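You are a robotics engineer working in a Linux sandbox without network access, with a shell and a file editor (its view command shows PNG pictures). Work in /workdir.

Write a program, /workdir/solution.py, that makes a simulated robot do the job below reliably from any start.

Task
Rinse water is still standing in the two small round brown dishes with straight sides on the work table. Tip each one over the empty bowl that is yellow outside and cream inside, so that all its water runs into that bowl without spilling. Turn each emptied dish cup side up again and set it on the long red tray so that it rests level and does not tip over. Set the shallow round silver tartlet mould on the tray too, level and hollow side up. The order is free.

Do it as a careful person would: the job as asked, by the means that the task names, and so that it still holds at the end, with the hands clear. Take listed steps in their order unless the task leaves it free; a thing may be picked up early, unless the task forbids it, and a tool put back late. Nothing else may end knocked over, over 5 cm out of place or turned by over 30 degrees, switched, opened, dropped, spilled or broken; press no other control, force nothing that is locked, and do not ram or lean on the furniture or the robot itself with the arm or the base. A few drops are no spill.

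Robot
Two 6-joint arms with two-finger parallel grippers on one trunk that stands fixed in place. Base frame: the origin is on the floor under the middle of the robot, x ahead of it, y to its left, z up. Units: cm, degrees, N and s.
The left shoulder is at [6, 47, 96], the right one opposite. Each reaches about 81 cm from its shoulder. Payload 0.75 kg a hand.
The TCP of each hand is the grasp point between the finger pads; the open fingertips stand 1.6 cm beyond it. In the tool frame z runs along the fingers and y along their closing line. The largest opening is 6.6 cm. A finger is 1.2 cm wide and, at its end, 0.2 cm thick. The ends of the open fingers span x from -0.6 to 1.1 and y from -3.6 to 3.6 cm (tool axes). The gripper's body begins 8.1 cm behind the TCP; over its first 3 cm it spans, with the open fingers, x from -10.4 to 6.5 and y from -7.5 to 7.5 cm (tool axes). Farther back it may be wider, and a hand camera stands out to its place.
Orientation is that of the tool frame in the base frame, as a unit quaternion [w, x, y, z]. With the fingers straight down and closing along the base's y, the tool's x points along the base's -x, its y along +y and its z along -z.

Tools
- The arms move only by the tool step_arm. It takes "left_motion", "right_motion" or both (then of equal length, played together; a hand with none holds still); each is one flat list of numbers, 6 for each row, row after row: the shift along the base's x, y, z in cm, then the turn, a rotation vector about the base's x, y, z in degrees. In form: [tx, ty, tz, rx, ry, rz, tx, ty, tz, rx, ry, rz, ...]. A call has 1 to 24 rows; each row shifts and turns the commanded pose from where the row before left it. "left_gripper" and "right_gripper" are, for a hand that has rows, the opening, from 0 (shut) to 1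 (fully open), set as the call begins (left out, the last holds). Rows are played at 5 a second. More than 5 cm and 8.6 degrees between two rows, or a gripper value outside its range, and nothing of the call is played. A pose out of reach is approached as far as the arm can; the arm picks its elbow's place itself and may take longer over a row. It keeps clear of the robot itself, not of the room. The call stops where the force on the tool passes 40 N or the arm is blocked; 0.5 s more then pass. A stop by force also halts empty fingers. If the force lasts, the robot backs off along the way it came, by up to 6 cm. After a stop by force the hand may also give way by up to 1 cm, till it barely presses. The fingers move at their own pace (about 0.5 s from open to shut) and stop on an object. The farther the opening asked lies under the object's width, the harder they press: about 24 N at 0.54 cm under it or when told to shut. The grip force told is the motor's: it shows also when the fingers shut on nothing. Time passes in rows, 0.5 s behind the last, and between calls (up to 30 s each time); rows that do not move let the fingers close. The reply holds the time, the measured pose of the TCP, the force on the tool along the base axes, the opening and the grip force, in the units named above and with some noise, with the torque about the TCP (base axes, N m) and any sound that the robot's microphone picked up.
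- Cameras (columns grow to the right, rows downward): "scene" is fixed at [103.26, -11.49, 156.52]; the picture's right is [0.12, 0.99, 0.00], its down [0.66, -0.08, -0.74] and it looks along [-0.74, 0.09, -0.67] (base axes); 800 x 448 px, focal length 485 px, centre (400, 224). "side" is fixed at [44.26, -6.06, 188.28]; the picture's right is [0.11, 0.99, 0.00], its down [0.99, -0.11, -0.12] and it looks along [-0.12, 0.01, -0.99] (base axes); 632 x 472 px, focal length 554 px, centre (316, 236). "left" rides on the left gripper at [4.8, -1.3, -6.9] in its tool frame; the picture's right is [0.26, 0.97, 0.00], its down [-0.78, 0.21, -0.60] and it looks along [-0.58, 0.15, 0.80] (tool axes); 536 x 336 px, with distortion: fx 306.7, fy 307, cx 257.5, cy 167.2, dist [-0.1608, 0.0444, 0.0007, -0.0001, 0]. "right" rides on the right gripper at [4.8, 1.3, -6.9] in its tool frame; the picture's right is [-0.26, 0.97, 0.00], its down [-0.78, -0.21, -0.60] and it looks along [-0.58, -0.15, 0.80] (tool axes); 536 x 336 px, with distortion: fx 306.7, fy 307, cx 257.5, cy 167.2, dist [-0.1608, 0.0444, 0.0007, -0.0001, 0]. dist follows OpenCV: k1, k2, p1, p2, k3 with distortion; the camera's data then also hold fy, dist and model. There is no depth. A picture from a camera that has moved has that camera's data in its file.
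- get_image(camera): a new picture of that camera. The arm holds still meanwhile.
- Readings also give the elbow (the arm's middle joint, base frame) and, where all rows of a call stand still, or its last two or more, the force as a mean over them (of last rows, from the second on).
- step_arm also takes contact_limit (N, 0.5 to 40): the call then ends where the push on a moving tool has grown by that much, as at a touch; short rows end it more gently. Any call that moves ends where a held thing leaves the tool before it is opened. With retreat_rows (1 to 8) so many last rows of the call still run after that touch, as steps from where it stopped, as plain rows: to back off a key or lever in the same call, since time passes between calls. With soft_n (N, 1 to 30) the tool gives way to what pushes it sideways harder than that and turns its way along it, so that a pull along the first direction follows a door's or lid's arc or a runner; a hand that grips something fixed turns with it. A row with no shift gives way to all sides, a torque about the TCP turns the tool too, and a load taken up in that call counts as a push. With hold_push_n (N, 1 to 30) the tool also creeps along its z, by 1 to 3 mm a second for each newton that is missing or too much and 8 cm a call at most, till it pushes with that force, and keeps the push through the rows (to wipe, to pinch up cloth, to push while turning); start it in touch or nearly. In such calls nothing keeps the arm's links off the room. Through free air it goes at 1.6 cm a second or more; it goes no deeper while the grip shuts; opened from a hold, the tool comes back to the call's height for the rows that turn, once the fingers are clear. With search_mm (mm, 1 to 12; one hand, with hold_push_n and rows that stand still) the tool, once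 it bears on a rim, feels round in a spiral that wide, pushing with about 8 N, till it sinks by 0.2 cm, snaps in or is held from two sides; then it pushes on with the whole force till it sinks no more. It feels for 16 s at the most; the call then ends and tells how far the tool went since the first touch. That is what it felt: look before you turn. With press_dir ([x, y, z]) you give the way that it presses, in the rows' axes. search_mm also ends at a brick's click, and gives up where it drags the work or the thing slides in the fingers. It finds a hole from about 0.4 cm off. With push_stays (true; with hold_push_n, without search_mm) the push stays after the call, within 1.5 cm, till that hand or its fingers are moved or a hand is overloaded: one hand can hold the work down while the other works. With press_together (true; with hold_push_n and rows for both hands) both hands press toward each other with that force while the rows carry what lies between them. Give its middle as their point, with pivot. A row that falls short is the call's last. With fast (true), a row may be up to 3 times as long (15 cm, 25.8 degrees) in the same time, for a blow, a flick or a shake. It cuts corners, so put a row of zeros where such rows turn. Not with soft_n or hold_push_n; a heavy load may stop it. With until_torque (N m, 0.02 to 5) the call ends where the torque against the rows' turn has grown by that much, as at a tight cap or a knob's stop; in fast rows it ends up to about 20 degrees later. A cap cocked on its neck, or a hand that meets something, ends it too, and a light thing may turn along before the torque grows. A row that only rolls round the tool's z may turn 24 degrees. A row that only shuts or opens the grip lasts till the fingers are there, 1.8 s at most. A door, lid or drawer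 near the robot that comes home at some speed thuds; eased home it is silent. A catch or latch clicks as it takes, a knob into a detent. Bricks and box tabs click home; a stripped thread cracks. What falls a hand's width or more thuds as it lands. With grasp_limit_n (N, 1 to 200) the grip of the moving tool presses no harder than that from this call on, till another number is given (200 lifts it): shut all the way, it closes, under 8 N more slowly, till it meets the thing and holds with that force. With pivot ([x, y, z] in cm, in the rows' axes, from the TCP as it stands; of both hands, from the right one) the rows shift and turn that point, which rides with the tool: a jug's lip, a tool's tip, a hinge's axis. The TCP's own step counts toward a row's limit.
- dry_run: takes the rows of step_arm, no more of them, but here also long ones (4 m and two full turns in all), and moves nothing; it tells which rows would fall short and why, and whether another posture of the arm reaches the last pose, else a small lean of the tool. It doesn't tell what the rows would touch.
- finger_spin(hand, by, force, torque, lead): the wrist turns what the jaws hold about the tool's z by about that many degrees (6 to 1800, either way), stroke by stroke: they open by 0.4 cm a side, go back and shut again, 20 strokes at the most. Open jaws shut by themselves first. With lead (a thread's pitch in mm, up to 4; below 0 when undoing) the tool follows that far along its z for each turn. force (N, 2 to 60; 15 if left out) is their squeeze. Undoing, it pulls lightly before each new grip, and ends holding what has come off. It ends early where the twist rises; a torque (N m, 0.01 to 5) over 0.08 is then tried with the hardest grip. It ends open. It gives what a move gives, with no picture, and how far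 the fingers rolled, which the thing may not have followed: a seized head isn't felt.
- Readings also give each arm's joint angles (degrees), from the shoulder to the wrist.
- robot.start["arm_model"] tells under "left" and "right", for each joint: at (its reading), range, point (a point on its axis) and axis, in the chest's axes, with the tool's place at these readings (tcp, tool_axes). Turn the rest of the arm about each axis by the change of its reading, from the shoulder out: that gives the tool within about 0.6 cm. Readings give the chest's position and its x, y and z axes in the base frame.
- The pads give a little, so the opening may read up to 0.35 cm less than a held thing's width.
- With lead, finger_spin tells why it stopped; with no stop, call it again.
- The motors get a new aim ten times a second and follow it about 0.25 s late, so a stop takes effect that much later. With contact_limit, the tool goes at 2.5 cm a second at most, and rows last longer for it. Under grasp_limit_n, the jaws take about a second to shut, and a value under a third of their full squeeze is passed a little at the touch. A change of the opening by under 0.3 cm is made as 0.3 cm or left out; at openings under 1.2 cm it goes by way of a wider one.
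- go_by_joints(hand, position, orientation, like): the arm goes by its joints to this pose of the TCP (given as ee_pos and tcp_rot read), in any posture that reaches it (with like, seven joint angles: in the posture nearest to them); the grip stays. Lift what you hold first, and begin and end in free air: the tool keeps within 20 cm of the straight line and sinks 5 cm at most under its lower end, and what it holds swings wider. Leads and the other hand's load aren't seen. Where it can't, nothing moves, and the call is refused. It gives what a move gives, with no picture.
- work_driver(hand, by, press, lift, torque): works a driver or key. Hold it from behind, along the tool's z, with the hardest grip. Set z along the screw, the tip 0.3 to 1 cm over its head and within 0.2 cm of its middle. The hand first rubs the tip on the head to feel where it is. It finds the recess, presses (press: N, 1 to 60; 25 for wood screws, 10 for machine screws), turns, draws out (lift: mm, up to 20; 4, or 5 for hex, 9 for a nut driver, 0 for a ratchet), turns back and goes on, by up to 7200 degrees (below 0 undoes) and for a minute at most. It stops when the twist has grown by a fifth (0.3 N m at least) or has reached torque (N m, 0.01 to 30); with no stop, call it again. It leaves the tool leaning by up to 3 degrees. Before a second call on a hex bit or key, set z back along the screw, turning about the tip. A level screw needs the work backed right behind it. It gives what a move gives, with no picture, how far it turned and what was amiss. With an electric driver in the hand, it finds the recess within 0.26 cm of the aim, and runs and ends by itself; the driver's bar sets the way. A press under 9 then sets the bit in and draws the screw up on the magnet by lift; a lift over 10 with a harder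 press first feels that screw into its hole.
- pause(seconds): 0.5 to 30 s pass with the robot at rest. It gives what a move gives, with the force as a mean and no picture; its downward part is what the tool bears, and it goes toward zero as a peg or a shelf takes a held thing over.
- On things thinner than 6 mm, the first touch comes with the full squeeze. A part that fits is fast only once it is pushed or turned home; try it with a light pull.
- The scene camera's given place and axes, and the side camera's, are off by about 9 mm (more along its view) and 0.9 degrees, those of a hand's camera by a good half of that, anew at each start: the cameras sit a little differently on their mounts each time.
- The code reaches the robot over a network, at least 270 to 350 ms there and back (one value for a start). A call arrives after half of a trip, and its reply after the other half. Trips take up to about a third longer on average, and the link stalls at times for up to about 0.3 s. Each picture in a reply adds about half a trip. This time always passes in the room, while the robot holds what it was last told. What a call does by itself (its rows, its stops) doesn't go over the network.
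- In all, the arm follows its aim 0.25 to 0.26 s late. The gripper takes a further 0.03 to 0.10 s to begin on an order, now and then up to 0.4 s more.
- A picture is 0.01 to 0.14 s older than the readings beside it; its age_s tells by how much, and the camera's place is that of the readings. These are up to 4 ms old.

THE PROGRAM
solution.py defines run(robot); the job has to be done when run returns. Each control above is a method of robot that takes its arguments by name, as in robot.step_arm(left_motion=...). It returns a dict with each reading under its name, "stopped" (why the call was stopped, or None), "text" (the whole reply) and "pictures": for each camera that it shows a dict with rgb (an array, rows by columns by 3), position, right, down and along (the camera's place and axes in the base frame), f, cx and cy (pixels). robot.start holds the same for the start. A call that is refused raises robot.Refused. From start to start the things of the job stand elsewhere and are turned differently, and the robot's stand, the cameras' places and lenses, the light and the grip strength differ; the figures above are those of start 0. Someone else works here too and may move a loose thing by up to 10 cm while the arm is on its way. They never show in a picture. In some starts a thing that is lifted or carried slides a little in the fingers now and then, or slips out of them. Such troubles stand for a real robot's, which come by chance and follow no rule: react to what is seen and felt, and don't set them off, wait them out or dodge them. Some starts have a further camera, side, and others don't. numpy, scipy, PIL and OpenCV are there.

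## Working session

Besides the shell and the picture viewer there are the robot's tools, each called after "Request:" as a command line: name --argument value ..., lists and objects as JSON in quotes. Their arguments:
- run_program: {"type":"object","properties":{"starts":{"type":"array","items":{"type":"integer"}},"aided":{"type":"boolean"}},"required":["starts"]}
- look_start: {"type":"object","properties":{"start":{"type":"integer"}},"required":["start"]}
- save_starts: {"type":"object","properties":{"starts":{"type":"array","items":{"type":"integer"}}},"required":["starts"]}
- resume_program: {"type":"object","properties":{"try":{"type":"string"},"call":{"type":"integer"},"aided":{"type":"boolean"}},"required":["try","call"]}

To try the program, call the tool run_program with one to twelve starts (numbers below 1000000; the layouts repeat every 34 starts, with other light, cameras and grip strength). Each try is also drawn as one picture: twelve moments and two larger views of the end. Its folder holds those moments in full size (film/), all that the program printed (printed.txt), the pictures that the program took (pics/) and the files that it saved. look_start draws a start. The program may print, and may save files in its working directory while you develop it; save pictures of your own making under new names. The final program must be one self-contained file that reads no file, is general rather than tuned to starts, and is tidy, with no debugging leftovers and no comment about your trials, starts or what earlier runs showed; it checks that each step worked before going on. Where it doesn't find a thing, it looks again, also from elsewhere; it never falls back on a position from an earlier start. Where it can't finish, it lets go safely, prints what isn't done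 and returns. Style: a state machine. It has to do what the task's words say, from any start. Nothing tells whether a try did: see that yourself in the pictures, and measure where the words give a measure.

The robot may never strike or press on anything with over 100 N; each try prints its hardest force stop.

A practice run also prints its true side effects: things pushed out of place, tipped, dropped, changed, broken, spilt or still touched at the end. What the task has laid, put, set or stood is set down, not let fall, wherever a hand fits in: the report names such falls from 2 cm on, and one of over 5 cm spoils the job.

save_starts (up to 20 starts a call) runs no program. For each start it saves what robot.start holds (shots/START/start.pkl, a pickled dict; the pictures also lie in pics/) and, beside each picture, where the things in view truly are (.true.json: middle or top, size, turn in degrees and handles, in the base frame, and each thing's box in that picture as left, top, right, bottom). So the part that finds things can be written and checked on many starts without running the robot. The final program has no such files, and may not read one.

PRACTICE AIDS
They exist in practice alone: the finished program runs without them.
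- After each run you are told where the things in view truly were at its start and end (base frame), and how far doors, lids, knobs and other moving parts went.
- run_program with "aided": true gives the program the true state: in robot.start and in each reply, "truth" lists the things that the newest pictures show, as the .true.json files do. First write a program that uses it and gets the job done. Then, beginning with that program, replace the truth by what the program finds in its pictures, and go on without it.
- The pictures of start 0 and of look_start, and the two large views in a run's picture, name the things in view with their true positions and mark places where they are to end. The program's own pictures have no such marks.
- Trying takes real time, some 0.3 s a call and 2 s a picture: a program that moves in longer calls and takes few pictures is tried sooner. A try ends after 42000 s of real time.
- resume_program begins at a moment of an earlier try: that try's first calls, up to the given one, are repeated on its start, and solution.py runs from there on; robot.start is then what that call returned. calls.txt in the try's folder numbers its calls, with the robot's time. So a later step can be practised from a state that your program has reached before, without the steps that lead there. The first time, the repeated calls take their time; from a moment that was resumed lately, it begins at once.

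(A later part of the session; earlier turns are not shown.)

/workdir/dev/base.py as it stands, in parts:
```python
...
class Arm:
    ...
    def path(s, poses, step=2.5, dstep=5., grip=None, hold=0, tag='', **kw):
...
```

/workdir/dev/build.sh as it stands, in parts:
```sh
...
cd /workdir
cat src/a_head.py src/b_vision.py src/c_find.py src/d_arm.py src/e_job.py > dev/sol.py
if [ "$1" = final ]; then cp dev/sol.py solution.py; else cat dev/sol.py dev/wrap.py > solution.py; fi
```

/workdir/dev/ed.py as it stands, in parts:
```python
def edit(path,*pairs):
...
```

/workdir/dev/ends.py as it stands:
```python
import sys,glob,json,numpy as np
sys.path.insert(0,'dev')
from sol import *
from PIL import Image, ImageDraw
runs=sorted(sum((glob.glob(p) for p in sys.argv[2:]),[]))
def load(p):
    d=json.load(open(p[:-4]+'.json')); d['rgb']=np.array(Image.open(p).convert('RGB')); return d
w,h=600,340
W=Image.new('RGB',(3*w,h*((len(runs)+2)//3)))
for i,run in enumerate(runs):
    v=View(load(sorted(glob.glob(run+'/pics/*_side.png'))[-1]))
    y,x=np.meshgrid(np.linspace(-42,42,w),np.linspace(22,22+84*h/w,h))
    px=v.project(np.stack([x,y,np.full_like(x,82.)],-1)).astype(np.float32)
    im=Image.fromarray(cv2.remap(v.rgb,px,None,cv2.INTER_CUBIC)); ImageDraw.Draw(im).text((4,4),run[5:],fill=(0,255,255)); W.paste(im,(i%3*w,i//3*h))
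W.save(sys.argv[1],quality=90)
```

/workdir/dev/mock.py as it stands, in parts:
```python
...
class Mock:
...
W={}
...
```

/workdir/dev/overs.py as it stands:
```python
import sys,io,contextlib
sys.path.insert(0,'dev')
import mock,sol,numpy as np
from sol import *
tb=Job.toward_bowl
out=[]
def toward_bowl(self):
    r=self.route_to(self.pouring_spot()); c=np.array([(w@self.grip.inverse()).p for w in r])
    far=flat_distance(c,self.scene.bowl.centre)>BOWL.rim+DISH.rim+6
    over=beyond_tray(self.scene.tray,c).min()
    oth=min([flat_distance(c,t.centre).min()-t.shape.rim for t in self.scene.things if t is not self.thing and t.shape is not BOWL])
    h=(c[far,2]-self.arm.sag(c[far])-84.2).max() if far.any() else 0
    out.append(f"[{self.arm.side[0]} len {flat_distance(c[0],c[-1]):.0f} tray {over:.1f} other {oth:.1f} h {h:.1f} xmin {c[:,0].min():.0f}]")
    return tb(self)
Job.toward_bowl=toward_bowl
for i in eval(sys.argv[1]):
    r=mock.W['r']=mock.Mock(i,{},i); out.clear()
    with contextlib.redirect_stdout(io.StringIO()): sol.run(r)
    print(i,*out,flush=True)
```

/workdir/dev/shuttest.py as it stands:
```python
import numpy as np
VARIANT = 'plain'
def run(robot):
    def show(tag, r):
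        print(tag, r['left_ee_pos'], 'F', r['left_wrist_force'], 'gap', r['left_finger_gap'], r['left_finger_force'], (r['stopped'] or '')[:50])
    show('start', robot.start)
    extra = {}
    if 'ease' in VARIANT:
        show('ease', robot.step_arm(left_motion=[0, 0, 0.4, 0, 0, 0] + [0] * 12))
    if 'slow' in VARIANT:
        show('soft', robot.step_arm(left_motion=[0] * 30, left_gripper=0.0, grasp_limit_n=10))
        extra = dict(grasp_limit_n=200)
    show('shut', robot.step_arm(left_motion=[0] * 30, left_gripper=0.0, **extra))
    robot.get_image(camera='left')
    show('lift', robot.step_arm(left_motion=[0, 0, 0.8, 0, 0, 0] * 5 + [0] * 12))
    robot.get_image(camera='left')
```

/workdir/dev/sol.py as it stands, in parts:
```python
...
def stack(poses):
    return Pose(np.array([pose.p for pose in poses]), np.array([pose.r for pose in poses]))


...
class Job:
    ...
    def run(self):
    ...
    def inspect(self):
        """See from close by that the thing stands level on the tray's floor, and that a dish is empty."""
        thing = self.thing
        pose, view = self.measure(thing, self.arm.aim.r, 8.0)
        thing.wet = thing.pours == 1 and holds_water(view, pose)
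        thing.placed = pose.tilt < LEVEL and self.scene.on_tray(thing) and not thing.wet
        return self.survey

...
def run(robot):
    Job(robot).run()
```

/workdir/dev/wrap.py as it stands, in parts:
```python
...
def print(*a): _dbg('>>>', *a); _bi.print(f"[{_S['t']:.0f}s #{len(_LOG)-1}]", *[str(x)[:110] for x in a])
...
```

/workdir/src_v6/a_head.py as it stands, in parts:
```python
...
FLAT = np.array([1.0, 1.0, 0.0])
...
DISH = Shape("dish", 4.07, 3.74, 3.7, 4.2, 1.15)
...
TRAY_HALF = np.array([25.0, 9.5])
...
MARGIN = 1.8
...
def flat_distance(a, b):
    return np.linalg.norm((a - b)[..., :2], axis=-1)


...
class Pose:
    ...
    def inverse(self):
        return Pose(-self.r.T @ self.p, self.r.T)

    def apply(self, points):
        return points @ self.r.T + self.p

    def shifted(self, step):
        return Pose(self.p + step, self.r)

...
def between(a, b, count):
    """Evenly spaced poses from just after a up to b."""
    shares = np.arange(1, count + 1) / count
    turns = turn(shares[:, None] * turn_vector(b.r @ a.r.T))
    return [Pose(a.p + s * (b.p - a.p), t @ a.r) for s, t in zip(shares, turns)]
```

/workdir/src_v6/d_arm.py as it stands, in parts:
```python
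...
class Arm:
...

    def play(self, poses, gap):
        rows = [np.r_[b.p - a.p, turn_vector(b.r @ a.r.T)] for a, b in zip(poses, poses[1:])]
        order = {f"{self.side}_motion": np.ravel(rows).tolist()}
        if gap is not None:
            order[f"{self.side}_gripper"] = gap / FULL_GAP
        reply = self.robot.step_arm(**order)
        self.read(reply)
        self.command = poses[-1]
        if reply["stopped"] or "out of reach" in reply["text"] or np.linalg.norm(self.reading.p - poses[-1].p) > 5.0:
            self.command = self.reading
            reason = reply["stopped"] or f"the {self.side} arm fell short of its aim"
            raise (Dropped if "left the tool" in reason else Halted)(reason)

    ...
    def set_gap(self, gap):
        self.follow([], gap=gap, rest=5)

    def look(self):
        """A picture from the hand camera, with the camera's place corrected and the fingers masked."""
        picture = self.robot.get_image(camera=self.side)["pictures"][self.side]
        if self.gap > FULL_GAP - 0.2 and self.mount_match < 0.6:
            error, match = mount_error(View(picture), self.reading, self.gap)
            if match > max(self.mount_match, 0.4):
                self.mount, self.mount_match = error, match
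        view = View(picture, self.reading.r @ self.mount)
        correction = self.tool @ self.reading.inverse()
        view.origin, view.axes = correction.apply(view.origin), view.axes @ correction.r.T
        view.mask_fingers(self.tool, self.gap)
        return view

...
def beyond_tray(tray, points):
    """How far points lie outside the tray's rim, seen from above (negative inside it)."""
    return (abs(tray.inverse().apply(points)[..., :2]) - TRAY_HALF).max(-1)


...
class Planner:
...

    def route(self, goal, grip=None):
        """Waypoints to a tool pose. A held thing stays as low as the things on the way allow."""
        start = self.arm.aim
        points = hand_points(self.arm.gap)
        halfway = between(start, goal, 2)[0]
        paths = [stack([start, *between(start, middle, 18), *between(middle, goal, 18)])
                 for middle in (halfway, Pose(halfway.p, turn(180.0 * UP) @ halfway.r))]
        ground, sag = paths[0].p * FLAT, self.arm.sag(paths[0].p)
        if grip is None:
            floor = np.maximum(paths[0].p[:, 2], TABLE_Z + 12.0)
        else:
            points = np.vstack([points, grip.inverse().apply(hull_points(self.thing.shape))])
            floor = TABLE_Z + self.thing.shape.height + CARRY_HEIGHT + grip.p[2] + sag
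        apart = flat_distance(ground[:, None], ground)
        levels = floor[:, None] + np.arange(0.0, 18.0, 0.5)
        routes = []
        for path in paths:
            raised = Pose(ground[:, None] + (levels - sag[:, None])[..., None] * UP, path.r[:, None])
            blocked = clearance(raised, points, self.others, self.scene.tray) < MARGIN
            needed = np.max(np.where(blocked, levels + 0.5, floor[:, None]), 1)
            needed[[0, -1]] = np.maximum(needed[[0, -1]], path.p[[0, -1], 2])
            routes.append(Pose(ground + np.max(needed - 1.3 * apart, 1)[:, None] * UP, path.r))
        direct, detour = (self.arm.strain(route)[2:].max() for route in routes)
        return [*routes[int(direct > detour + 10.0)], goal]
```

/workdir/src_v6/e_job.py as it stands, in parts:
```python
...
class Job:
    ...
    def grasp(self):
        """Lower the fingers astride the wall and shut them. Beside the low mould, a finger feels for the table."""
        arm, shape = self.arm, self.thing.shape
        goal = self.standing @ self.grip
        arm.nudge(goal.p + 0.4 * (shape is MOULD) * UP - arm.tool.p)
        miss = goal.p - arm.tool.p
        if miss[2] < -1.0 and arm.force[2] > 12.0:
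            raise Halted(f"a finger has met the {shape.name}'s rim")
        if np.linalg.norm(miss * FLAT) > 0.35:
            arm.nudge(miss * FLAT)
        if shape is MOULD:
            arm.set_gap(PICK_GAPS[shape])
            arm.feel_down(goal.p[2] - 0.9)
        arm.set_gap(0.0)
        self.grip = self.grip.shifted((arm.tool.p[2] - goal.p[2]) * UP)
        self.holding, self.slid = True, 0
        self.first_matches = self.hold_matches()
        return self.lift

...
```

```bash
cd /workdir; cp dev/final_v6.py solution.py; for r in runs/02[2-5]*; do echo $r $(grep -m1 VARIANT $r/solution.py); cat $r/printed.txt; done
```

```text
runs/022_start601 VARIANT = 'slow'
start [40.41, 40.79, 82.06] F [-8.0, 4.4, 14.5] gap 2.05 1.0 
soft [40.45, 40.76, 81.84] F [-5.6, 1.2, 8.3] gap 0.54 9.4 
shut [40.46, 40.75, 81.83] F [-4.9, 1.7, 6.1] gap 0.48 29.9 
lift [39.78, 40.8, 84.36] F [-0.2, -0.9, -13.2] gap 0.48 29.6 
runs/023_start425 VARIANT = 'slow'
start [34.32, 28.98, 82.2] F [-4.4, 1.2, 15.9] gap 2.04 0.7 
soft [34.39, 28.88, 81.97] F [-0.5, 4.6, 4.9] gap 0.59 10.9 
shut [34.4, 28.87, 81.97] F [-3.4, 3.8, 7.2] gap 0.55 33.1 
lift [33.81, 29.35, 84.73] F [-0.6, 2.8, -11.6] gap 0.55 33.1 
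runs/024_start601 VARIANT = 'ease'
start [40.41, 40.79, 82.06] F [-8.0, 4.4, 14.5] gap 2.05 1.0 
ease [40.4, 40.83, 82.05] F [-5.9, 1.8, 3.9] gap 1.98 0.0 
shut [40.36, 40.75, 82.07] F [-4.1, 1.9, 2.9] gap 0.45 30.5 
lift [39.85, 40.83, 84.73] F [-0.7, -2.6, -12.5] gap 0.45 30.0 
runs/025_start425 VARIANT = 'ease'
start [34.32, 28.98, 82.2] F [-4.4, 1.2, 15.9] gap 2.04 0.7 
ease [34.27, 28.97, 82.18] F [-2.0, 1.2, 4.3] gap 1.92 0.0 
shut [34.36, 28.93, 82.29] F [-2.2, 1.9, 6.2] gap 0.15 33.1 
lift [33.86, 29.32, 85.12] F [-0.5, 2.3, -11.4] gap 0.15 33.5 
```

```bash
cd /workdir; export OMP_NUM_THREADS=1 OPENBLAS_NUM_THREADS=1; python3 - <<'E'
import sys; sys.path.insert(0,'dev')
from ed import edit
edit('src/d_arm.py',
'    def play(self, poses, gap):','    def play(self, poses, gap, **order):',
'''        order = {f"{self.side}_motion": np.ravel(rows).tolist()}
''','''        order[f"{self.side}_motion"] = np.ravel(rows).tolist()
''',
'''    def look(self):
''','''    def pinch(self):
        """Meet the wall gently, so that the thing can settle between the pads, then squeeze fully."""
        for limit in (10.0, 200.0):
            self.play([self.command] * 6, 0.0, grasp_limit_n=limit)

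    def look(self):
''',
'''    def route(self, goal, grip=None):
''','''    def halfway(self, start, goal, grip):
        """The tool's pose in the middle of a move. A full dish goes round the tray's corner, not across it."""
        middle, tray, room = between(start, goal, 2)[0], self.scene.tray, DISH.rim + MARGIN
        if grip is None or not self.thing.wet:
            return middle
        first, centre, last = ((pose @ grip.inverse()).p for pose in (start, middle, goal))
        corners = tray.apply(np.array([*product((-1, 1), (-1, 1), (0,))]) * np.r_[TRAY_HALF + room + 0.5, 0.0])
        detours = flat_distance(corners, first) + flat_distance(corners, last) - flat_distance(first, last)
        if detours.min() > 10.0 or beyond_tray(tray, np.linspace(first, last, 20)).min() > room:
            return middle
        return middle.shifted((corners[detours.argmin()] - centre) * FLAT)

    def route(self, goal, grip=None):
''',
'        halfway = between(start, goal, 2)[0]\n','        halfway = self.halfway(start, goal, grip)\n')
edit('src/e_job.py','        arm.set_gap(0.0)\n','        arm.pinch()\n')
E
sh dev/build.sh final
sed -i 's/xmin {c\[:,0\].min():.0f}\]/xmin {c[:,0].min():.0f} strain {self.arm.strain(stack(r)).max():.1f}]/' dev/overs.py
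(timeout 560 python3 dev/overs.py 'range(0,17)' > /tmp/o1.txt &  timeout 560 python3 dev/overs.py 'range(17,34)' > /tmp/o2.txt; wait); cat /tmp/o1.txt /tmp/o2.txt
```

```text
0 [l len 18 tray 7.8 other 13.3 h 0.0 xmin 34 strain 0.0] [r len 33 tray 6.4 other 17.0 h 2.3 xmin 34 strain 0.0]
1 [r len 12 tray 10.0 other 16.1 h 0.0 xmin 34 strain 0.6] [r len 22 tray 9.8 other 15.4 h 2.3 xmin 34 strain 0.0]
2 [l len 22 tray 7.4 other 12.5 h 2.2 xmin 34 strain 0.1] [r len 27 tray 10.8 other 18.9 h 2.3 xmin 34 strain 0.0]
3 [l len 24 tray 8.5 other 11.8 h 2.2 xmin 34 strain 0.1] [r len 18 tray 9.5 other 21.1 h 0.0 xmin 34 strain 0.0]
4 [l len 23 tray 10.4 other 15.7 h 2.4 xmin 39 strain 0.1] [r len 29 tray 10.6 other 19.6 h 2.4 xmin 39 strain 0.0]
5 [l len 21 tray 9.4 other 14.4 h 2.4 xmin 34 strain 0.0] [r len 30 tray 9.3 other 16.5 h 2.4 xmin 34 strain 0.0]
6 [r len 13 tray 10.8 other 12.5 h 0.0 xmin 34 strain 0.1] [r len 16 tray 9.5 other 16.1 h 0.0 xmin 33 strain 0.0]
7 [l len 22 tray 6.7 other 12.8 h 2.2 xmin 42 strain 0.3] [r len 34 tray 8.0 other 15.9 h 2.4 xmin 39 strain 0.1]
8 [l len 22 tray 8.0 other 13.0 h 2.2 xmin 34 strain 0.0] [r len 31 tray 6.4 other 17.3 h 2.3 xmin 34 strain 0.0]
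9 [l len 35 tray 9.9 other 14.8 h 2.4 xmin 34 strain 0.0] [r len 23 tray 8.0 other 17.3 h 2.4 xmin 34 strain 0.0]
10 [l len 23 tray 9.7 other 14.8 h 2.4 xmin 34 strain 0.0] [r len 29 tray 6.4 other 19.2 h 2.4 xmin 34 strain 0.0]
11 [l len 23 tray 7.3 other 12.3 h 2.4 xmin 34 strain 0.0] [r len 32 tray 6.4 other 17.3 h 2.4 xmin 34 strain 0.1]
12 [l len 18 tray 8.5 other 13.3 h 0.0 xmin 34 strain 0.0] [r len 20 tray 10.5 other 16.1 h 2.3 xmin 34 strain 0.0]
13 [l len 25 tray 9.4 other 14.5 h 2.4 xmin 34 strain 0.0] [r len 33 tray 6.4 other 16.5 h 2.3 xmin 34 strain 0.1]
14 [l len 30 tray 9.2 other 14.3 h 2.4 xmin 34 strain 0.0] [r len 32 tray 6.4 other 17.0 h 2.3 xmin 34 strain 0.0]
15 [r len 17 tray 10.3 other 15.5 h 2.3 xmin 34 strain 0.2] [r len 32 tray 6.4 other 15.0 h 2.3 xmin 34 strain 0.0]
16 [l len 26 tray 10.3 other 15.7 h 2.4 xmin 34 strain 0.0] [r len 24 tray 8.3 other 17.3 h 2.3 xmin 34 strain 0.0]
17 [l len 19 tray 10.1 other 16.2 h 2.3 xmin 34 strain 0.0] [r len 32 tray 8.9 other 17.0 h 2.4 xmin 34 strain 0.0]
18 [l len 18 tray 6.7 other 12.2 h 0.0 xmin 34 strain 0.0] [r len 26 tray 7.3 other 17.3 h 2.4 xmin 34 strain 0.0]
19 [r len 25 tray 8.8 other 13.8 h 2.3 xmin 34 strain 1.4] [r len 28 tray 9.5 other 16.4 h 2.3 xmin 34 strain 0.0]
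20 [l len 20 tray 7.7 other 11.8 h 2.4 xmin 34 strain 0.0] [r len 18 tray 10.4 other 16.5 h 0.0 xmin 34 strain 0.0]
21 [r len 18 tray 9.4 other 14.5 h 2.3 xmin 34 strain 0.5] [r len 35 tray 5.8 other 14.7 h 2.4 xmin 34 strain 0.0]
22 [l len 19 tray 8.6 other 13.8 h 2.4 xmin 34 strain 0.0] [r len 24 tray 10.5 other 17.6 h 2.4 xmin 34 strain 0.0]
23 [l len 28 tray 8.1 other 13.4 h 2.4 xmin 34 strain 0.0] [r len 26 tray 7.2 other 17.3 h 2.4 xmin 34 strain 0.0]
24 [r len 15 tray 10.3 other 16.2 h 0.0 xmin 34 strain 0.2] [r len 33 tray 6.4 other 15.3 h 2.3 xmin 34 strain 0.1]
25 [l len 23 tray 8.9 other 13.9 h 2.4 xmin 34 strain 0.0] [r len 29 tray 6.4 other 17.3 h 2.4 xmin 34 strain 0.0]
26 [l len 23 tray 9.0 other 14.0 h 2.4 xmin 34 strain 0.0] [r len 27 tray 10.3 other 17.3 h 2.4 xmin 33 strain 0.0]
27 [r len 17 tray 9.8 other 15.1 h 2.3 xmin 34 strain 0.3] [r len 34 tray 6.4 other 15.0 h 2.3 xmin 34 strain 0.0]
28 [r len 14 tray 8.1 other 14.3 h 0.0 xmin 34 strain 0.3] [r len 24 tray 10.3 other 15.8 h 2.4 xmin 33 strain 0.0]
29 [l len 22 tray 10.6 other 15.6 h 2.4 xmin 33 strain 0.0] [r len 32 tray 6.2 other 17.3 h 2.4 xmin 33 strain 0.0]
30 [l len 25 tray 9.0 other 14.0 h 2.4 xmin 34 strain 0.0] [r len 34 tray 6.4 other 17.0 h 2.3 xmin 34 strain 0.0]
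31 [l len 20 tray 7.5 other 12.7 h 2.4 xmin 39 strain 0.0] [r len 34 tray 7.4 other 17.0 h 2.4 xmin 39 strain 0.0]
32 [l len 20 tray 6.1 other 11.3 h 2.2 xmin 34 strain 0.0] [r len 19 tray 10.3 other 17.3 h 2.3 xmin 34 strain 0.0]
33 [l len 19 tray 7.6 other 13.0 h 2.4 xmin 39 strain 0.0] [r len 21 tray 6.0 other 17.0 h 2.2 xmin 39 strain 0.0]
```

```bash
cd /workdir; export OMP_NUM_THREADS=1 OPENBLAS_NUM_THREADS=1; timeout 550 python3 dev/mock.py "{'stop':1,'move':1,'slide':1}" 'range(0,34)' | cut -c1-200; cmp solution.py dev/sol.py && echo same
```

```text
0 OK t 281 calls 176 pics 73 least -0.5 cpu 2 ['MOVE bowl', 'SLIDE', 'STOPh'] pour: force
1 OK t 209 calls 135 pics 56 least -1.9 cpu 1 ['MOVE bowl', 'SLIDE'] 
2 OK t 217 calls 141 pics 60 least -0.6 cpu 1 ['SLIDE'] 
3 OK t 265 calls 173 pics 72 least -0.6 cpu 2 ['STOP', 'MOVE bowl', 'SLIDE'] toward_bowl: the dish has slid to the fingertips
4 OK t 217 calls 141 pics 60 least -1.9 cpu 1 ['SLIDE'] 
5 OK t 312 calls 201 pics 81 least -0.5 cpu 2 ['MOVE dish', 'SLIDE', 'STOPh'] pour: the dish has slid to the fingertips | over_bowl: force
6 OK t 285 calls 181 pics 74 least -0.6 cpu 2 ['SLIDE', 'STOPh'] pour: the dish has slid to the fingertips | grasp: force
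7 OK t 323 calls 207 pics 84 least -0.6 cpu 2 ['SLIDE', 'STOPh'] toward_bowl: the dish has slid to the fingertips | pour: force
8 OK t 219 calls 143 pics 61 least -0.6 cpu 1 ['SLIDE', 'MOVE bowl'] 
9 OK t 293 calls 190 pics 80 least -0.6 cpu 2 ['STOPh', 'SLIDE'] grasp: force | pour: the dish has slid to the fingertips
10 OK t 248 calls 161 pics 68 least -0.5 cpu 2 ['STOPh', 'SLIDE'] lift: force
11 OK t 218 calls 139 pics 59 least -0.6 cpu 1 ['MOVE bowl', 'SLIDE'] 
12 OK t 266 calls 170 pics 70 least -0.5 cpu 2 ['STOP', 'SLIDE'] sight_bowl: force | over_bowl: the dish has slid to the fingertips
13 OK t 234 calls 155 pics 69 least -0.5 cpu 2 ['MOVE mould', 'STOP', 'SLIDE'] line_up: force
14 OK t 261 calls 170 pics 70 least -0.5 cpu 2 ['MOVE dish', 'SLIDE'] toward_bowl: the dish has slid to the fingertips
15 OK t 211 calls 135 pics 56 least -1.9 cpu 1 ['SLIDE'] 
16 OK t 270 calls 177 pics 71 least -0.6 cpu 2 ['SLIDE', 'STOPh', 'MOVE dish'] toward_bowl: the dish has slid to the fingertips | recover: force
17 OK t 262 calls 169 pics 70 least -0.6 cpu 2 ['MOVE dish', 'STOP', 'SLIDE'] approach: force | lift: the dish has slid to the fingertips
18 OK t 257 calls 168 pics 69 least -0.5 cpu 2 ['MOVE dish', 'SLIDE', 'STOP'] over_bowl: the dish has slid to the fingertips | recover: force
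19 OK t 273 calls 175 pics 69 least -0.6 cpu 2 ['SLIDE', 'STOPh'] place: force
20 OK t 209 calls 137 pics 58 least -0.5 cpu 1 ['MOVE dish', 'SLIDE'] 
21 OK t 331 calls 210 pics 86 least -0.6 cpu 2 ['MOVE mould', 'SLIDE', 'STOPh'] over_bowl: the dish has slid to the fingertips | pour: force
22 OK t 257 calls 166 pics 67 least -0.6 cpu 2 ['SLIDE', 'MOVE bowl', 'STOPh'] pour: force
23 OK t 327 calls 209 pics 85 least -0.6 cpu 2 ['SLIDE', 'STOPh'] toward_bowl: the dish has slid to the fingertips | pour: force
24 OK t 234 calls 149 pics 62 least -0.5 cpu 2 ['STOPh', 'SLIDE'] grasp: force
25 OK t 303 calls 197 pics 79 least -0.6 cpu 2 ['SLIDE', 'STOPh'] lift: the dish has slid to the fingertips | over_bowl: force
26 OK t 208 calls 135 pics 56 least -0.6 cpu 1 ['MOVE dish', 'SLIDE'] 
27 OK t 209 calls 135 pics 56 least -1.9 cpu 1 ['SLIDE', 'MOVE bowl'] 
28 OK t 274 calls 174 pics 72 least -0.6 cpu 2 ['MOVE dish', 'SLIDE'] pour: the dish has slid to the fingertips
29 OK t 270 calls 173 pics 68 least -2.0 cpu 1 ['STOPh', 'MOVE bowl', 'SLIDE'] over_tray: force
30 OK t 268 calls 172 pics 71 least -0.5 cpu 2 ['SLIDE', 'MOVE bowl'] over_bowl: the dish has slid to the fingertips
31 OK t 278 calls 180 pics 71 least -0.6 cpu 2 ['STOPh', 'MOVE bowl', 'SLIDE'] place: force
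32 OK t 253 calls 163 pics 67 least -0.6 cpu 2 ['MOVE dish', 'SLIDE'] lift: the dish has slid to the fingertips
33 OK t 209 calls 138 pics 58 least -1.9 cpu 1 ['SLIDE', 'MOVE dish', 'STOP'] 
same
```

```bash
cd /workdir; export OMP_NUM_THREADS=1 OPENBLAS_NUM_THREADS=1; cat > /tmp/least.py <<'E'
import sys,io,contextlib,inspect
sys.path.insert(0,'dev')
import mock,sol,numpy as np
from sol import *
sa=mock.Mock.step_arm
def f(s,**k):
    b=s.least; n=len(s.events); s.least=9; o=sa(s,**k)
    st=[x.function for x in inspect.stack()][1:6]
    if s.least<0 or len(s.events)>n: print(round(s.least,1),s.events[n:],st,file=sys.stderr)
    s.least=min(b,s.least); return o
mock.Mock.step_arm=f
for i in (4,15,2):
    print('--',i,file=sys.stderr)
    r=mock.W['r']=mock.Mock(i,{'stop':1,'move':1,'slide':1},i)
    with contextlib.redirect_stdout(io.StringIO()): sol.run(r)
E
python3 /tmp/least.py
```

```text
-- 4
-1.9 ['SLIDE'] ['play', 'follow', 'tip', 'pour', 'run']
-0.6 [] ['play', 'follow', 'tip', 'pour', 'run']
-- 15
-1.9 ['SLIDE'] ['play', 'follow', 'tip', 'pour', 'run']
-0.6 [] ['play', 'follow', 'tip', 'pour', 'run']
-- 2
3.3 ['SLIDE'] ['play', 'pinch', 'grasp', 'run', 'run']
-0.6 [] ['play', 'follow', 'tip', 'pour', 'run']
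-0.5 [] ['play', 'follow', 'tip', 'pour', 'run']
```

Request:
run_program --starts '[612,613,614,615,616,617,618,619,620,621,622,623]' --aided false

```text
start 612: the program ran to its end; ended at 250 s after 138 calls; force stops 0; side effects: none; picture: runs/026_start612/film.png
truly, at the start (base frame, cm): ramekin middle [36.7, 16.4, 82.1], turned 91.0 degrees; yellow prep bowl middle [36.0, 0.0, 83.1], turned 90.0 degrees; serving tray middle [54.0, 3.5, 81.4], turned -180.0 degrees; ramekin middle [43.9, -30.7, 82.1], turned -96.0 degrees; tartlet mould middle [36.9, 31.3, 81.0], turned -76.0 degrees; cherry stoner plunger middle [71.0, 26.0, 96.8], slid to -0.0 (shut 0.0, open 3.4)
truly, at the end (base frame, cm): ramekin middle [53.6, 8.2, 82.5], turned 75.0 degrees; yellow prep bowl middle [36.0, 0.0, 83.1], turned 90.0 degrees; serving tray middle [53.8, 3.8, 81.4], turned -180.0 degrees; ramekin middle [53.3, -9.8, 82.5], turned -61.0 degrees; tartlet mould middle [52.2, 20.2, 81.4], turned -56.0 degrees
truly, parts that move: cherry stoner plunger slides from 0 (shut) to 34 (open) mm: -0 at the start, -0 to -0 on the way, -0 at the end; pepper mill crank turns from 0 (shut) to 360 (open) degrees: -0 at the start, -0 to -0 on the way, -0 at the end; dial turns from 0 (shut) to 355 (open) degrees: 0 at the start, 0 to 0 on the way, 0 at the end; nutcracker lever turns from 0 (shut) to 75 (open) degrees: -0 at the start, -0 to -0 on the way, -0 at the end
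Done: both dishes are emptied and on the tray with the mould.

start 613: the program ran to its end; ended at 254 s after 139 calls; force stops 0; side effects: none; picture: runs/026_start613/film.png
truly, at the start (base frame, cm): ramekin middle [34.0, 11.0, 82.1], turned -97.0 degrees; yellow prep bowl middle [36.3, -2.2, 83.1], turned 89.0 degrees; serving tray middle [54.0, -1.5, 81.4], turned 180.0 degrees; ramekin middle [33.9, -23.1, 82.1], turned 108.0 degrees; tartlet mould middle [42.3, 41.3, 81.0], turned 109.0 degrees
truly, at the end (base frame, cm): ramekin middle [53.2, -9.5, 82.5], turned -127.0 degrees; yellow prep bowl middle [36.3, -2.2, 83.1], turned 89.0 degrees; serving tray middle [53.5, -1.1, 81.4], turned -179.0 degrees; ramekin middle [53.9, -19.2, 82.5], turned 139.0 degrees; tartlet mould middle [52.5, 16.1, 81.4], turned 123.0 degrees
truly, parts that move: pepper mill crank turns from 0 (shut) to 360 (open) degrees: -0 at the start, -0 to -0 on the way, -0 at the end; cherry stoner plunger slides from 0 (shut) to 34 (open) mm: -0 at the start, -0 to -0 on the way, -0 at the end; dial turns from 0 (shut) to 355 (open) degrees: 0 at the start, 0 to 0 on the way, 0 at the end; nutcracker lever turns from 0 (shut) to 75 (open) degrees: -0 at the start, -0 to -0 on the way, -0 at the end
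Done: both dishes are emptied and on the tray with the mould.

start 614: the program ran to its end; ended at 294 s after 164 calls; force stops 1, the hardest at 57 N; side effects: none; picture: runs/026_start614/film.png
truly, at the start (base frame, cm): ramekin middle [37.1, 13.7, 82.1], turned -57.0 degrees; yellow prep bowl middle [35.4, -7.4, 83.1], turned -95.0 degrees; serving tray middle [54.0, -1.5, 81.4], turned 180.0 degrees; ramekin middle [33.7, -33.3, 82.1], turned -179.0 degrees; tartlet mould middle [36.4, 36.7, 81.0], turned -139.0 degrees
truly, at the end (base frame, cm): ramekin middle [52.7, -7.3, 82.5], turned -89.0 degrees; yellow prep bowl middle [35.4, -7.4, 83.1], turned -95.0 degrees; serving tray middle [53.5, -1.1, 81.4], turned -179.0 degrees; ramekin middle [53.4, -18.5, 82.5], turned -140.0 degrees; tartlet mould middle [53.7, 15.6, 81.4], turned 179.0 degrees
truly, parts that move: pepper mill crank turns from 0 (shut) to 360 (open) degrees: -0 at the start, -0 to -0 on the way, -0 at the end; cherry stoner plunger slides from 0 (shut) to 34 (open) mm: -0 at the start, -0 to -0 on the way, -0 at the end; dial turns from 0 (shut) to 355 (open) degrees: 0 at the start, 0 to 0 on the way, 0 at the end; nutcracker lever turns from 0 (shut) to 75 (open) degrees: -0 at the start, -0 to -0 on the way, -0 at the end
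grasp: stopped in row 1 (left hand): the force on the tool passed its limit at 57 N (the readings are from after the stop); the commanded pose is now the measured one
Done: both dishes are emptied and on the tray with the mould.

start 615: the program ran to its end; ended at 245 s after 133 calls; force stops 0; side effects: none; picture: runs/026_start615/film.png
truly, at the start (base frame, cm): ramekin middle [36.0, 16.2, 82.1], turned 102.0 degrees; yellow prep bowl middle [35.5, -6.8, 83.1], turned -97.0 degrees; serving tray middle [54.0, 3.5, 81.4], turned 180.0 degrees; ramekin middle [35.0, -23.7, 82.1], turned 29.0 degrees; tartlet mould middle [39.4, 43.1, 81.0], turned -98.0 degrees
truly, at the end (base frame, cm): ramekin middle [53.8, 8.3, 82.5], turned 68.0 degrees; yellow prep bowl middle [35.3, -7.2, 83.1], turned -102.0 degrees; serving tray middle [53.7, 3.8, 81.4], turned -180.0 degrees; ramekin middle [53.2, -9.8, 82.5], turned 56.0 degrees; tartlet mould middle [53.9, 21.0, 81.4], turned -67.0 degrees
truly, parts that move: pepper mill crank turns from 0 (shut) to 360 (open) degrees: -0 at the start, -0 to -0 on the way, -0 at the end; cherry stoner plunger slides from 0 (shut) to 34 (open) mm: -0 at the start, -0 to -0 on the way, -0 at the end; dial turns from 0 (shut) to 355 (open) degrees: 0 at the start, 0 to 0 on the way, 0 at the end; nutcracker lever turns from 0 (shut) to 75 (open) degrees: -0 at the start, -0 to -0 on the way, -0 at the end
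Done: both dishes are emptied and on the tray with the mould.

start 616: the program ran to its end; ended at 262 s after 143 calls; force stops 0; side effects: none; picture: runs/026_start616/film.png
truly, at the start (base frame, cm): ramekin middle [39.1, 17.3, 82.1], turned -59.0 degrees; yellow prep bowl middle [40.4, -4.0, 83.1], turned 91.0 degrees; serving tray middle [59.0, 3.5, 81.4], turned 180.0 degrees; ramekin middle [38.8, -31.5, 82.1], turned -11.0 degrees; tartlet mould middle [41.1, 43.9, 81.0], turned 5.0 degrees
truly, at the end (base frame, cm): ramekin middle [57.7, 8.8, 82.5], turned -97.0 degrees; yellow prep bowl middle [40.4, -4.0, 83.1], turned 91.0 degrees; serving tray middle [58.7, 3.9, 81.4], turned -179.0 degrees; ramekin middle [58.5, -11.7, 82.5], turned 27.0 degrees; tartlet mould middle [59.0, 20.2, 81.4], turned 7.0 degrees
truly, parts that move: pepper mill crank turns from 0 (shut) to 360 (open) degrees: -0 at the start, -0 to -0 on the way, -0 at the end; cherry stoner plunger slides from 0 (shut) to 34 (open) mm: -0 at the start, -0 to -0 on the way, -0 at the end; dial turns from 0 (shut) to 355 (open) degrees: 0 at the start, 0 to 0 on the way, 0 at the end; nutcracker lever turns from 0 (shut) to 75 (open) degrees: -0 at the start, -0 to -0 on the way, -0 at the end
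Done: both dishes are emptied and on the tray with the mould.

start 617: the program ran to its end; ended at 256 s after 144 calls; force stops 0; side effects: none; picture: runs/026_start617/film.png
truly, at the start (base frame, cm): ramekin middle [35.1, 23.5, 82.1], turned -52.0 degrees; yellow prep bowl middle [35.8, 3.3, 83.1], turned 93.0 degrees; serving tray middle [54.0, 3.5, 81.4], turned -180.0 degrees; ramekin middle [35.2, -25.9, 82.1], turned 116.0 degrees; tartlet mould middle [41.8, 45.5, 81.0], turned 175.0 degrees; cherry stoner plunger middle [71.0, 26.0, 96.8], slid to -0.0 (shut 0.0, open 3.4)
truly, at the end (base frame, cm): ramekin middle [53.3, 10.1, 82.5], turned -77.0 degrees; yellow prep bowl middle [35.8, 3.3, 83.1], turned 93.0 degrees; serving tray middle [53.7, 3.8, 81.4], turned -179.0 degrees; ramekin middle [53.8, -4.0, 82.5], turned 157.0 degrees; tartlet mould middle [52.8, 22.6, 81.4], turned -174.0 degrees
truly, parts that move: cherry stoner plunger slides from 0 (shut) to 34 (open) mm: -0 at the start, -0 to -0 on the way, -0 at the end; pepper mill crank turns from 0 (shut) to 360 (open) degrees: -0 at the start, -0 to -0 on the way, -0 at the end; dial turns from 0 (shut) to 355 (open) degrees: 0 at the start, 0 to 0 on the way, 0 at the end; nutcracker lever turns from 0 (shut) to 75 (open) degrees: -0 at the start, -0 to -0 on the way, -0 at the end
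Done: both dishes are emptied and on the tray with the mould.

start 618: the program ran to its end; ended at 237 s after 132 calls; force stops 0; side effects: none; picture: runs/026_start618/film.png
truly, at the start (base frame, cm): ramekin middle [33.7, 5.6, 82.1], turned 171.0 degrees; yellow prep bowl middle [35.4, -8.3, 83.1], turned -174.0 degrees; serving tray middle [54.0, -1.5, 81.4], turned 180.0 degrees; ramekin middle [35.0, -23.8, 82.1], turned -168.0 degrees; tartlet mould middle [35.6, 37.5, 81.0], turned -110.0 degrees
truly, at the end (base frame, cm): ramekin middle [53.6, -10.0, 82.5], turned 163.0 degrees; yellow prep bowl middle [35.4, -8.3, 83.1], turned -174.0 degrees; serving tray middle [53.5, -1.0, 81.4], turned -179.0 degrees; ramekin middle [52.2, 0.0, 82.5], turned -121.0 degrees; tartlet mould middle [53.4, 15.8, 81.4], turned -67.0 degrees
truly, parts that move: pepper mill crank turns from 0 (shut) to 360 (open) degrees: -0 at the start, -0 to -0 on the way, -0 at the end; cherry stoner plunger slides from 0 (shut) to 34 (open) mm: -0 at the start, -0 to -0 on the way, -0 at the end; dial turns from 0 (shut) to 355 (open) degrees: 0 at the start, 0 to 0 on the way, 0 at the end; nutcracker lever turns from 0 (shut) to 75 (open) degrees: -0 at the start, -0 to -0 on the way, -0 at the end
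Done: both dishes are emptied and on the tray with the mould.

start 619: the program ran to its end; ended at 273 s after 146 calls; force stops 0; side effects: none; picture: runs/026_start619/film.png
truly, at the start (base frame, cm): ramekin middle [41.6, 18.5, 82.1], turned -14.0 degrees; yellow prep bowl middle [41.0, -5.0, 83.1], turned 90.0 degrees; serving tray middle [59.0, -1.5, 81.4], turned 180.0 degrees; ramekin middle [41.7, -37.5, 82.1], turned 3.0 degrees; tartlet mould middle [55.8, 34.9, 81.0], turned 2.0 degrees
truly, at the end (base frame, cm): ramekin middle [57.1, 5.8, 82.5], turned -28.0 degrees; yellow prep bowl middle [41.0, -5.0, 83.1], turned 90.0 degrees; serving tray middle [58.5, -1.1, 81.4], turned -179.0 degrees; ramekin middle [58.3, -10.4, 82.5], turned 68.0 degrees; tartlet mould middle [57.4, 17.0, 81.4], turned 4.0 degrees
truly, parts that move: pepper mill crank turns from 0 (shut) to 360 (open) degrees: -0 at the start, -0 to -0 on the way, -0 at the end; cherry stoner plunger slides from 0 (shut) to 34 (open) mm: -0 at the start, -0 to -0 on the way, -0 at the end; dial turns from 0 (shut) to 355 (open) degrees: 0 at the start, 0 to 0 on the way, 0 at the end; nutcracker lever turns from 0 (shut) to 75 (open) degrees: -0 at the start, -0 to -0 on the way, -0 at the end
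Done: both dishes are emptied and on the tray with the mould.

start 620: the program ran to its end; ended at 256 s after 140 calls; force stops 0; side effects: none; picture: runs/026_start620/film.png
truly, at the start (base frame, cm): ramekin middle [36.5, 16.2, 82.1], turned 165.0 degrees; yellow prep bowl middle [36.0, -5.0, 83.1], turned 90.0 degrees; serving tray middle [54.0, -1.5, 81.4], turned 180.0 degrees; ramekin middle [44.3, -33.8, 82.1], turned 152.0 degrees; tartlet mould middle [46.0, 32.7, 81.0], turned -150.0 degrees; cherry stoner plunger middle [71.0, 21.0, 96.8], slid to -0.0 (shut 0.0, open 3.4); pepper mill crank middle [65.0, 41.6, 95.5], turned to -0.0 degrees (shut 0.0, open 360.0)
truly, at the end (base frame, cm): ramekin middle [52.9, 5.0, 82.5], turned -158.0 degrees; yellow prep bowl middle [36.0, -5.0, 83.1], turned 90.0 degrees; serving tray middle [54.0, -1.5, 81.4], turned 180.0 degrees; ramekin middle [54.6, -8.5, 82.5], turned 147.0 degrees; tartlet mould middle [53.6, 17.1, 81.4], turned -120.0 degrees
truly, parts that move: cherry stoner plunger slides from 0 (shut) to 34 (open) mm: -0 at the start, -0 to -0 on the way, -0 at the end; pepper mill crank turns from 0 (shut) to 360 (open) degrees: -0 at the start, -0 to -0 on the way, -0 at the end; dial turns from 0 (shut) to 355 (open) degrees: 0 at the start, 0 to 0 on the way, 0 at the end; coffee mill crank turns from 0 (shut) to 360 (open) degrees: -0 at the start, -0 to -0 on the way, -0 at the end; nutcracker lever turns from 0 (shut) to 75 (open) degrees: -0 at the start, -0 to -0 on the way, -0 at the end
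Done: both dishes are emptied and on the tray with the mould.

start 621: the program ran to its end; ended at 265 s after 149 calls; force stops 0; side effects: none; picture: runs/026_start621/film.png
truly, at the start (base frame, cm): ramekin middle [34.6, 28.9, 82.1], turned -107.0 degrees; yellow prep bowl middle [36.0, -5.0, 83.1], turned 90.0 degrees; serving tray middle [54.0, -1.5, 81.4], turned -180.0 degrees; ramekin middle [36.5, -26.6, 82.1], turned 32.0 degrees; tartlet mould middle [50.5, 35.5, 81.0], turned 171.0 degrees
truly, at the end (base frame, cm): ramekin middle [53.2, 3.5, 82.5], turned -154.0 degrees; yellow prep bowl middle [36.0, -5.0, 83.1], turned 90.0 degrees; serving tray middle [53.7, -1.2, 81.4], turned -180.0 degrees; ramekin middle [54.4, -9.7, 82.5], turned 68.0 degrees; tartlet mould middle [52.0, 15.8, 81.4], turned 117.0 degrees
truly, parts that move: pepper mill crank turns from 0 (shut) to 360 (open) degrees: -0 at the start, -0 to -0 on the way, -0 at the end; cherry stoner plunger slides from 0 (shut) to 34 (open) mm: -0 at the start, -0 to -0 on the way, -0 at the end; dial turns from 0 (shut) to 355 (open) degrees: 0 at the start, 0 to 0 on the way, 0 at the end; nutcracker lever turns from 0 (shut) to 75 (open) degrees: -0 at the start, -0 to -0 on the way, -0 at the end
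Done: both dishes are emptied and on the tray with the mould.

start 622: the program ran to its end; ended at 252 s after 141 calls; force stops 0; side effects: none; picture: runs/026_start622/film.png
truly, at the start (base frame, cm): ramekin middle [34.8, 18.2, 82.1], turned 2.0 degrees; yellow prep bowl middle [35.8, -3.9, 83.1], turned -94.0 degrees; serving tray middle [54.0, 3.5, 81.4], turned 180.0 degrees; ramekin middle [41.2, -30.5, 82.1], turned 61.0 degrees; tartlet mould middle [38.2, 38.6, 81.0], turned 32.0 degrees
truly, at the end (base frame, cm): ramekin middle [53.6, 4.2, 82.5], turned -31.0 degrees; yellow prep bowl middle [35.8, -3.9, 83.1], turned -94.0 degrees; serving tray middle [53.6, 3.9, 81.4], turned -179.0 degrees; ramekin middle [54.1, -9.3, 82.5], turned 115.0 degrees; tartlet mould middle [53.6, 16.5, 81.4], turned 27.0 degrees
truly, parts that move: pepper mill crank turns from 0 (shut) to 360 (open) degrees: -0 at the start, -0 to -0 on the way, -0 at the end; cherry stoner plunger slides from 0 (shut) to 34 (open) mm: -0 at the start, -0 to -0 on the way, -0 at the end; dial turns from 0 (shut) to 355 (open) degrees: 0 at the start, 0 to 0 on the way, 0 at the end; nutcracker lever turns from 0 (shut) to 75 (open) degrees: -0 at the start, -0 to -0 on the way, -0 at the end
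Done: both dishes are emptied and on the tray with the mould.

start 623: the program ran to its end; ended at 265 s after 154 calls; force stops 0; side effects: none; picture: runs/026_start623/film.png
truly, at the start (base frame, cm): ramekin middle [37.2, 17.2, 82.1], turned -53.0 degrees; yellow prep bowl middle [36.0, -5.0, 83.1], turned 90.0 degrees; serving tray middle [54.0, -1.5, 81.4], turned 180.0 degrees; ramekin middle [41.0, -34.8, 82.1], turned 66.0 degrees; tartlet mould middle [53.8, 38.4, 81.0], turned -83.0 degrees; cherry stoner plunger middle [71.0, 21.0, 96.8], slid to -0.0 (shut 0.0, open 3.4); pepper mill crank middle [65.0, 41.6, 95.5], turned to -0.0 degrees (shut 0.0, open 360.0)
truly, at the end (base frame, cm): ramekin middle [53.6, 5.0, 82.5], turned -88.0 degrees; yellow prep bowl middle [36.0, -5.0, 83.1], turned 90.0 degrees; serving tray middle [53.7, -1.2, 81.4], turned -179.0 degrees; ramekin middle [54.1, -10.1, 82.5], turned 118.0 degrees; tartlet mould middle [53.0, 16.8, 81.4], turned -123.0 degrees
truly, parts that move: cherry stoner plunger slides from 0 (shut) to 34 (open) mm: -0 at the start, -0 to -0 on the way, -0 at the end; pepper mill crank turns from 0 (shut) to 360 (open) degrees: -0 at the start, -0 to -0 on the way, -0 at the end; dial turns from 0 (shut) to 355 (open) degrees: 0 at the start, 0 to 0 on the way, 0 at the end; nutcracker lever turns from 0 (shut) to 75 (open) degrees: -0 at the start, -0 to -0 on the way, -0 at the end
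Done: both dishes are emptied and on the tray with the mould.
```

```bash
cd /workdir; cp solution.py dev/final_v7.py; rm -rf src_v7; cp -r src src_v7; head -50 runs/026_start614/calls.txt | tr '\n' ';'; echo; ls runs/026_start614/pics/*.png | sed 's/.*\///' | head -30 | tr '\n' ' '; python3 dev/ends.py view/b.jpg 'runs/026*'
```

```text
1 0.2 s get_image;2 1.4 s get_image;3 6.0 s step_arm;4 9.3 s step_arm;5 9.6 s get_image;6 10.7 s get_image;7 11.7 s get_image;8 15.2 s step_arm;9 15.6 s get_image;10 17.7 s step_arm;11 19.1 s step_arm;12 21.4 s step_arm;13 22.9 s step_arm;14 24.4 s step_arm;15 25.8 s step_arm;16 27.2 s step_arm;17 28.7 s step_arm;18 30.5 s step_arm;19 32.9 s step_arm;20 35.4 s step_arm;21 38.1 s step_arm;22 38.5 s get_image;23 39.7 s get_image;24 45.3 s step_arm;25 45.6 s get_image;26 46.6 s get_image;27 47.8 s get_image;28 51.0 s step_arm;29 51.3 s get_image;30 53.4 s step_arm;31 55.4 s step_arm;32 56.9 s step_arm;33 58.4 s step_arm;34 59.9 s step_arm;35 61.3 s step_arm;36 63.8 s step_arm;37 65.6 s step_arm;38 66.0 s get_image;39 68.6 s step_arm;40 69.0 s get_image;41 73.1 s step_arm;42 73.5 s get_image;43 74.2 s get_image;44 74.8 s get_image;45 76.1 s step_arm;46 78.1 s step_arm;47 79.6 s step_arm;48 81.0 s step_arm;49 82.5 s step_arm;50 84.0 s step_arm;
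000_left.png 000_right.png 000_scene.png 000_side.png 001_side.png 002_scene.png 006_left.png 007_side.png 008_scene.png 010_left.png 027_side.png 028_scene.png 031_left.png 032_side.png 033_scene.png 035_left.png 047_left.png 049_left.png 052_left.png 053_side.png 055_scene.png 072_left.png 073_side.png 075_scene.png 079_right.png 080_side.png 082_scene.png 084_right.png 085_side.png 087_scene.png 
```

View /workdir/view/b.jpg

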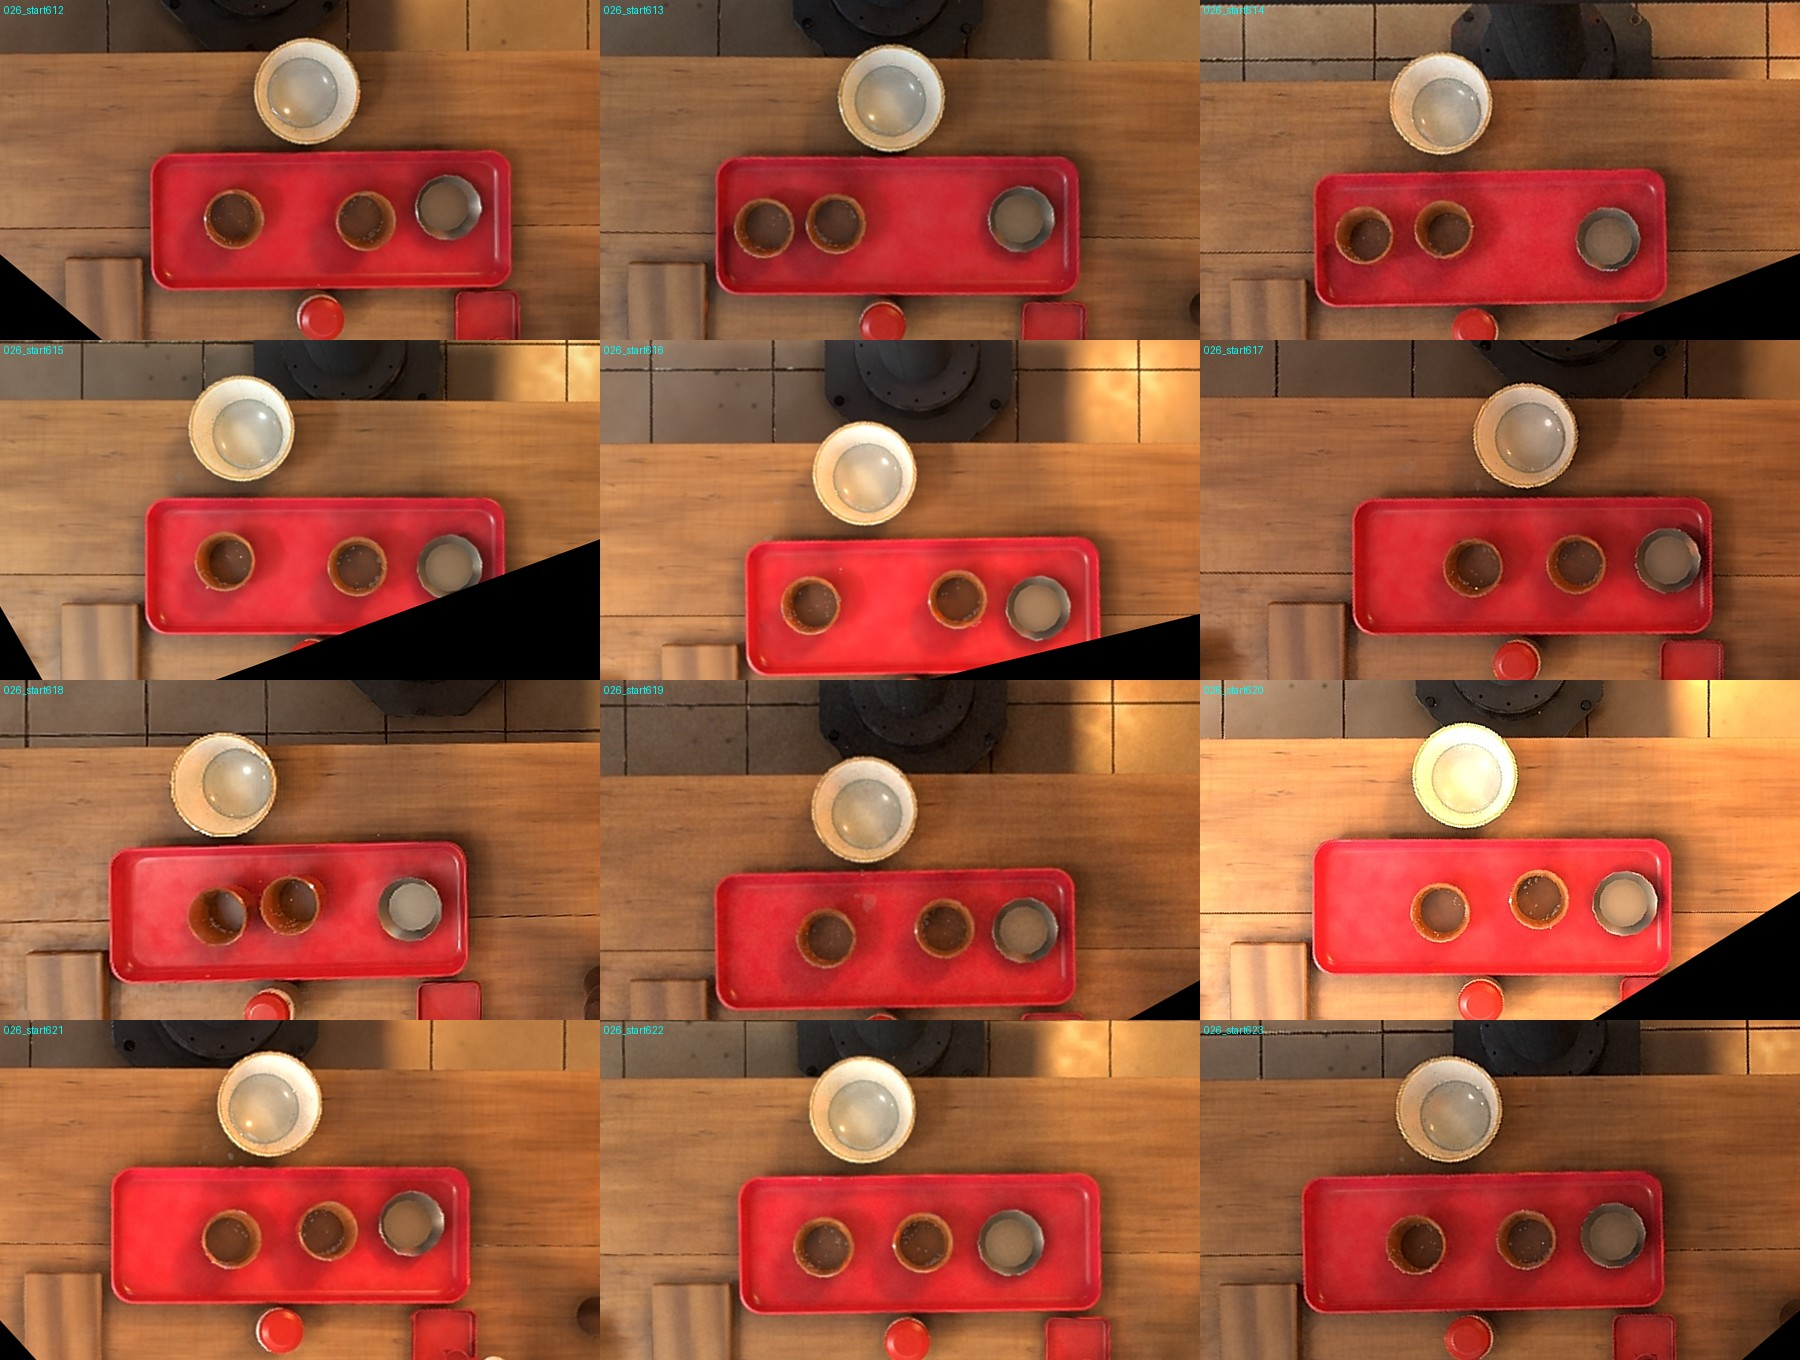

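```bash
cd /workdir; sed "s/VARIANT = 'plain'/VARIANT = 'slow'/" dev/shuttest.py > solution.py
```

```text
(no output)
```

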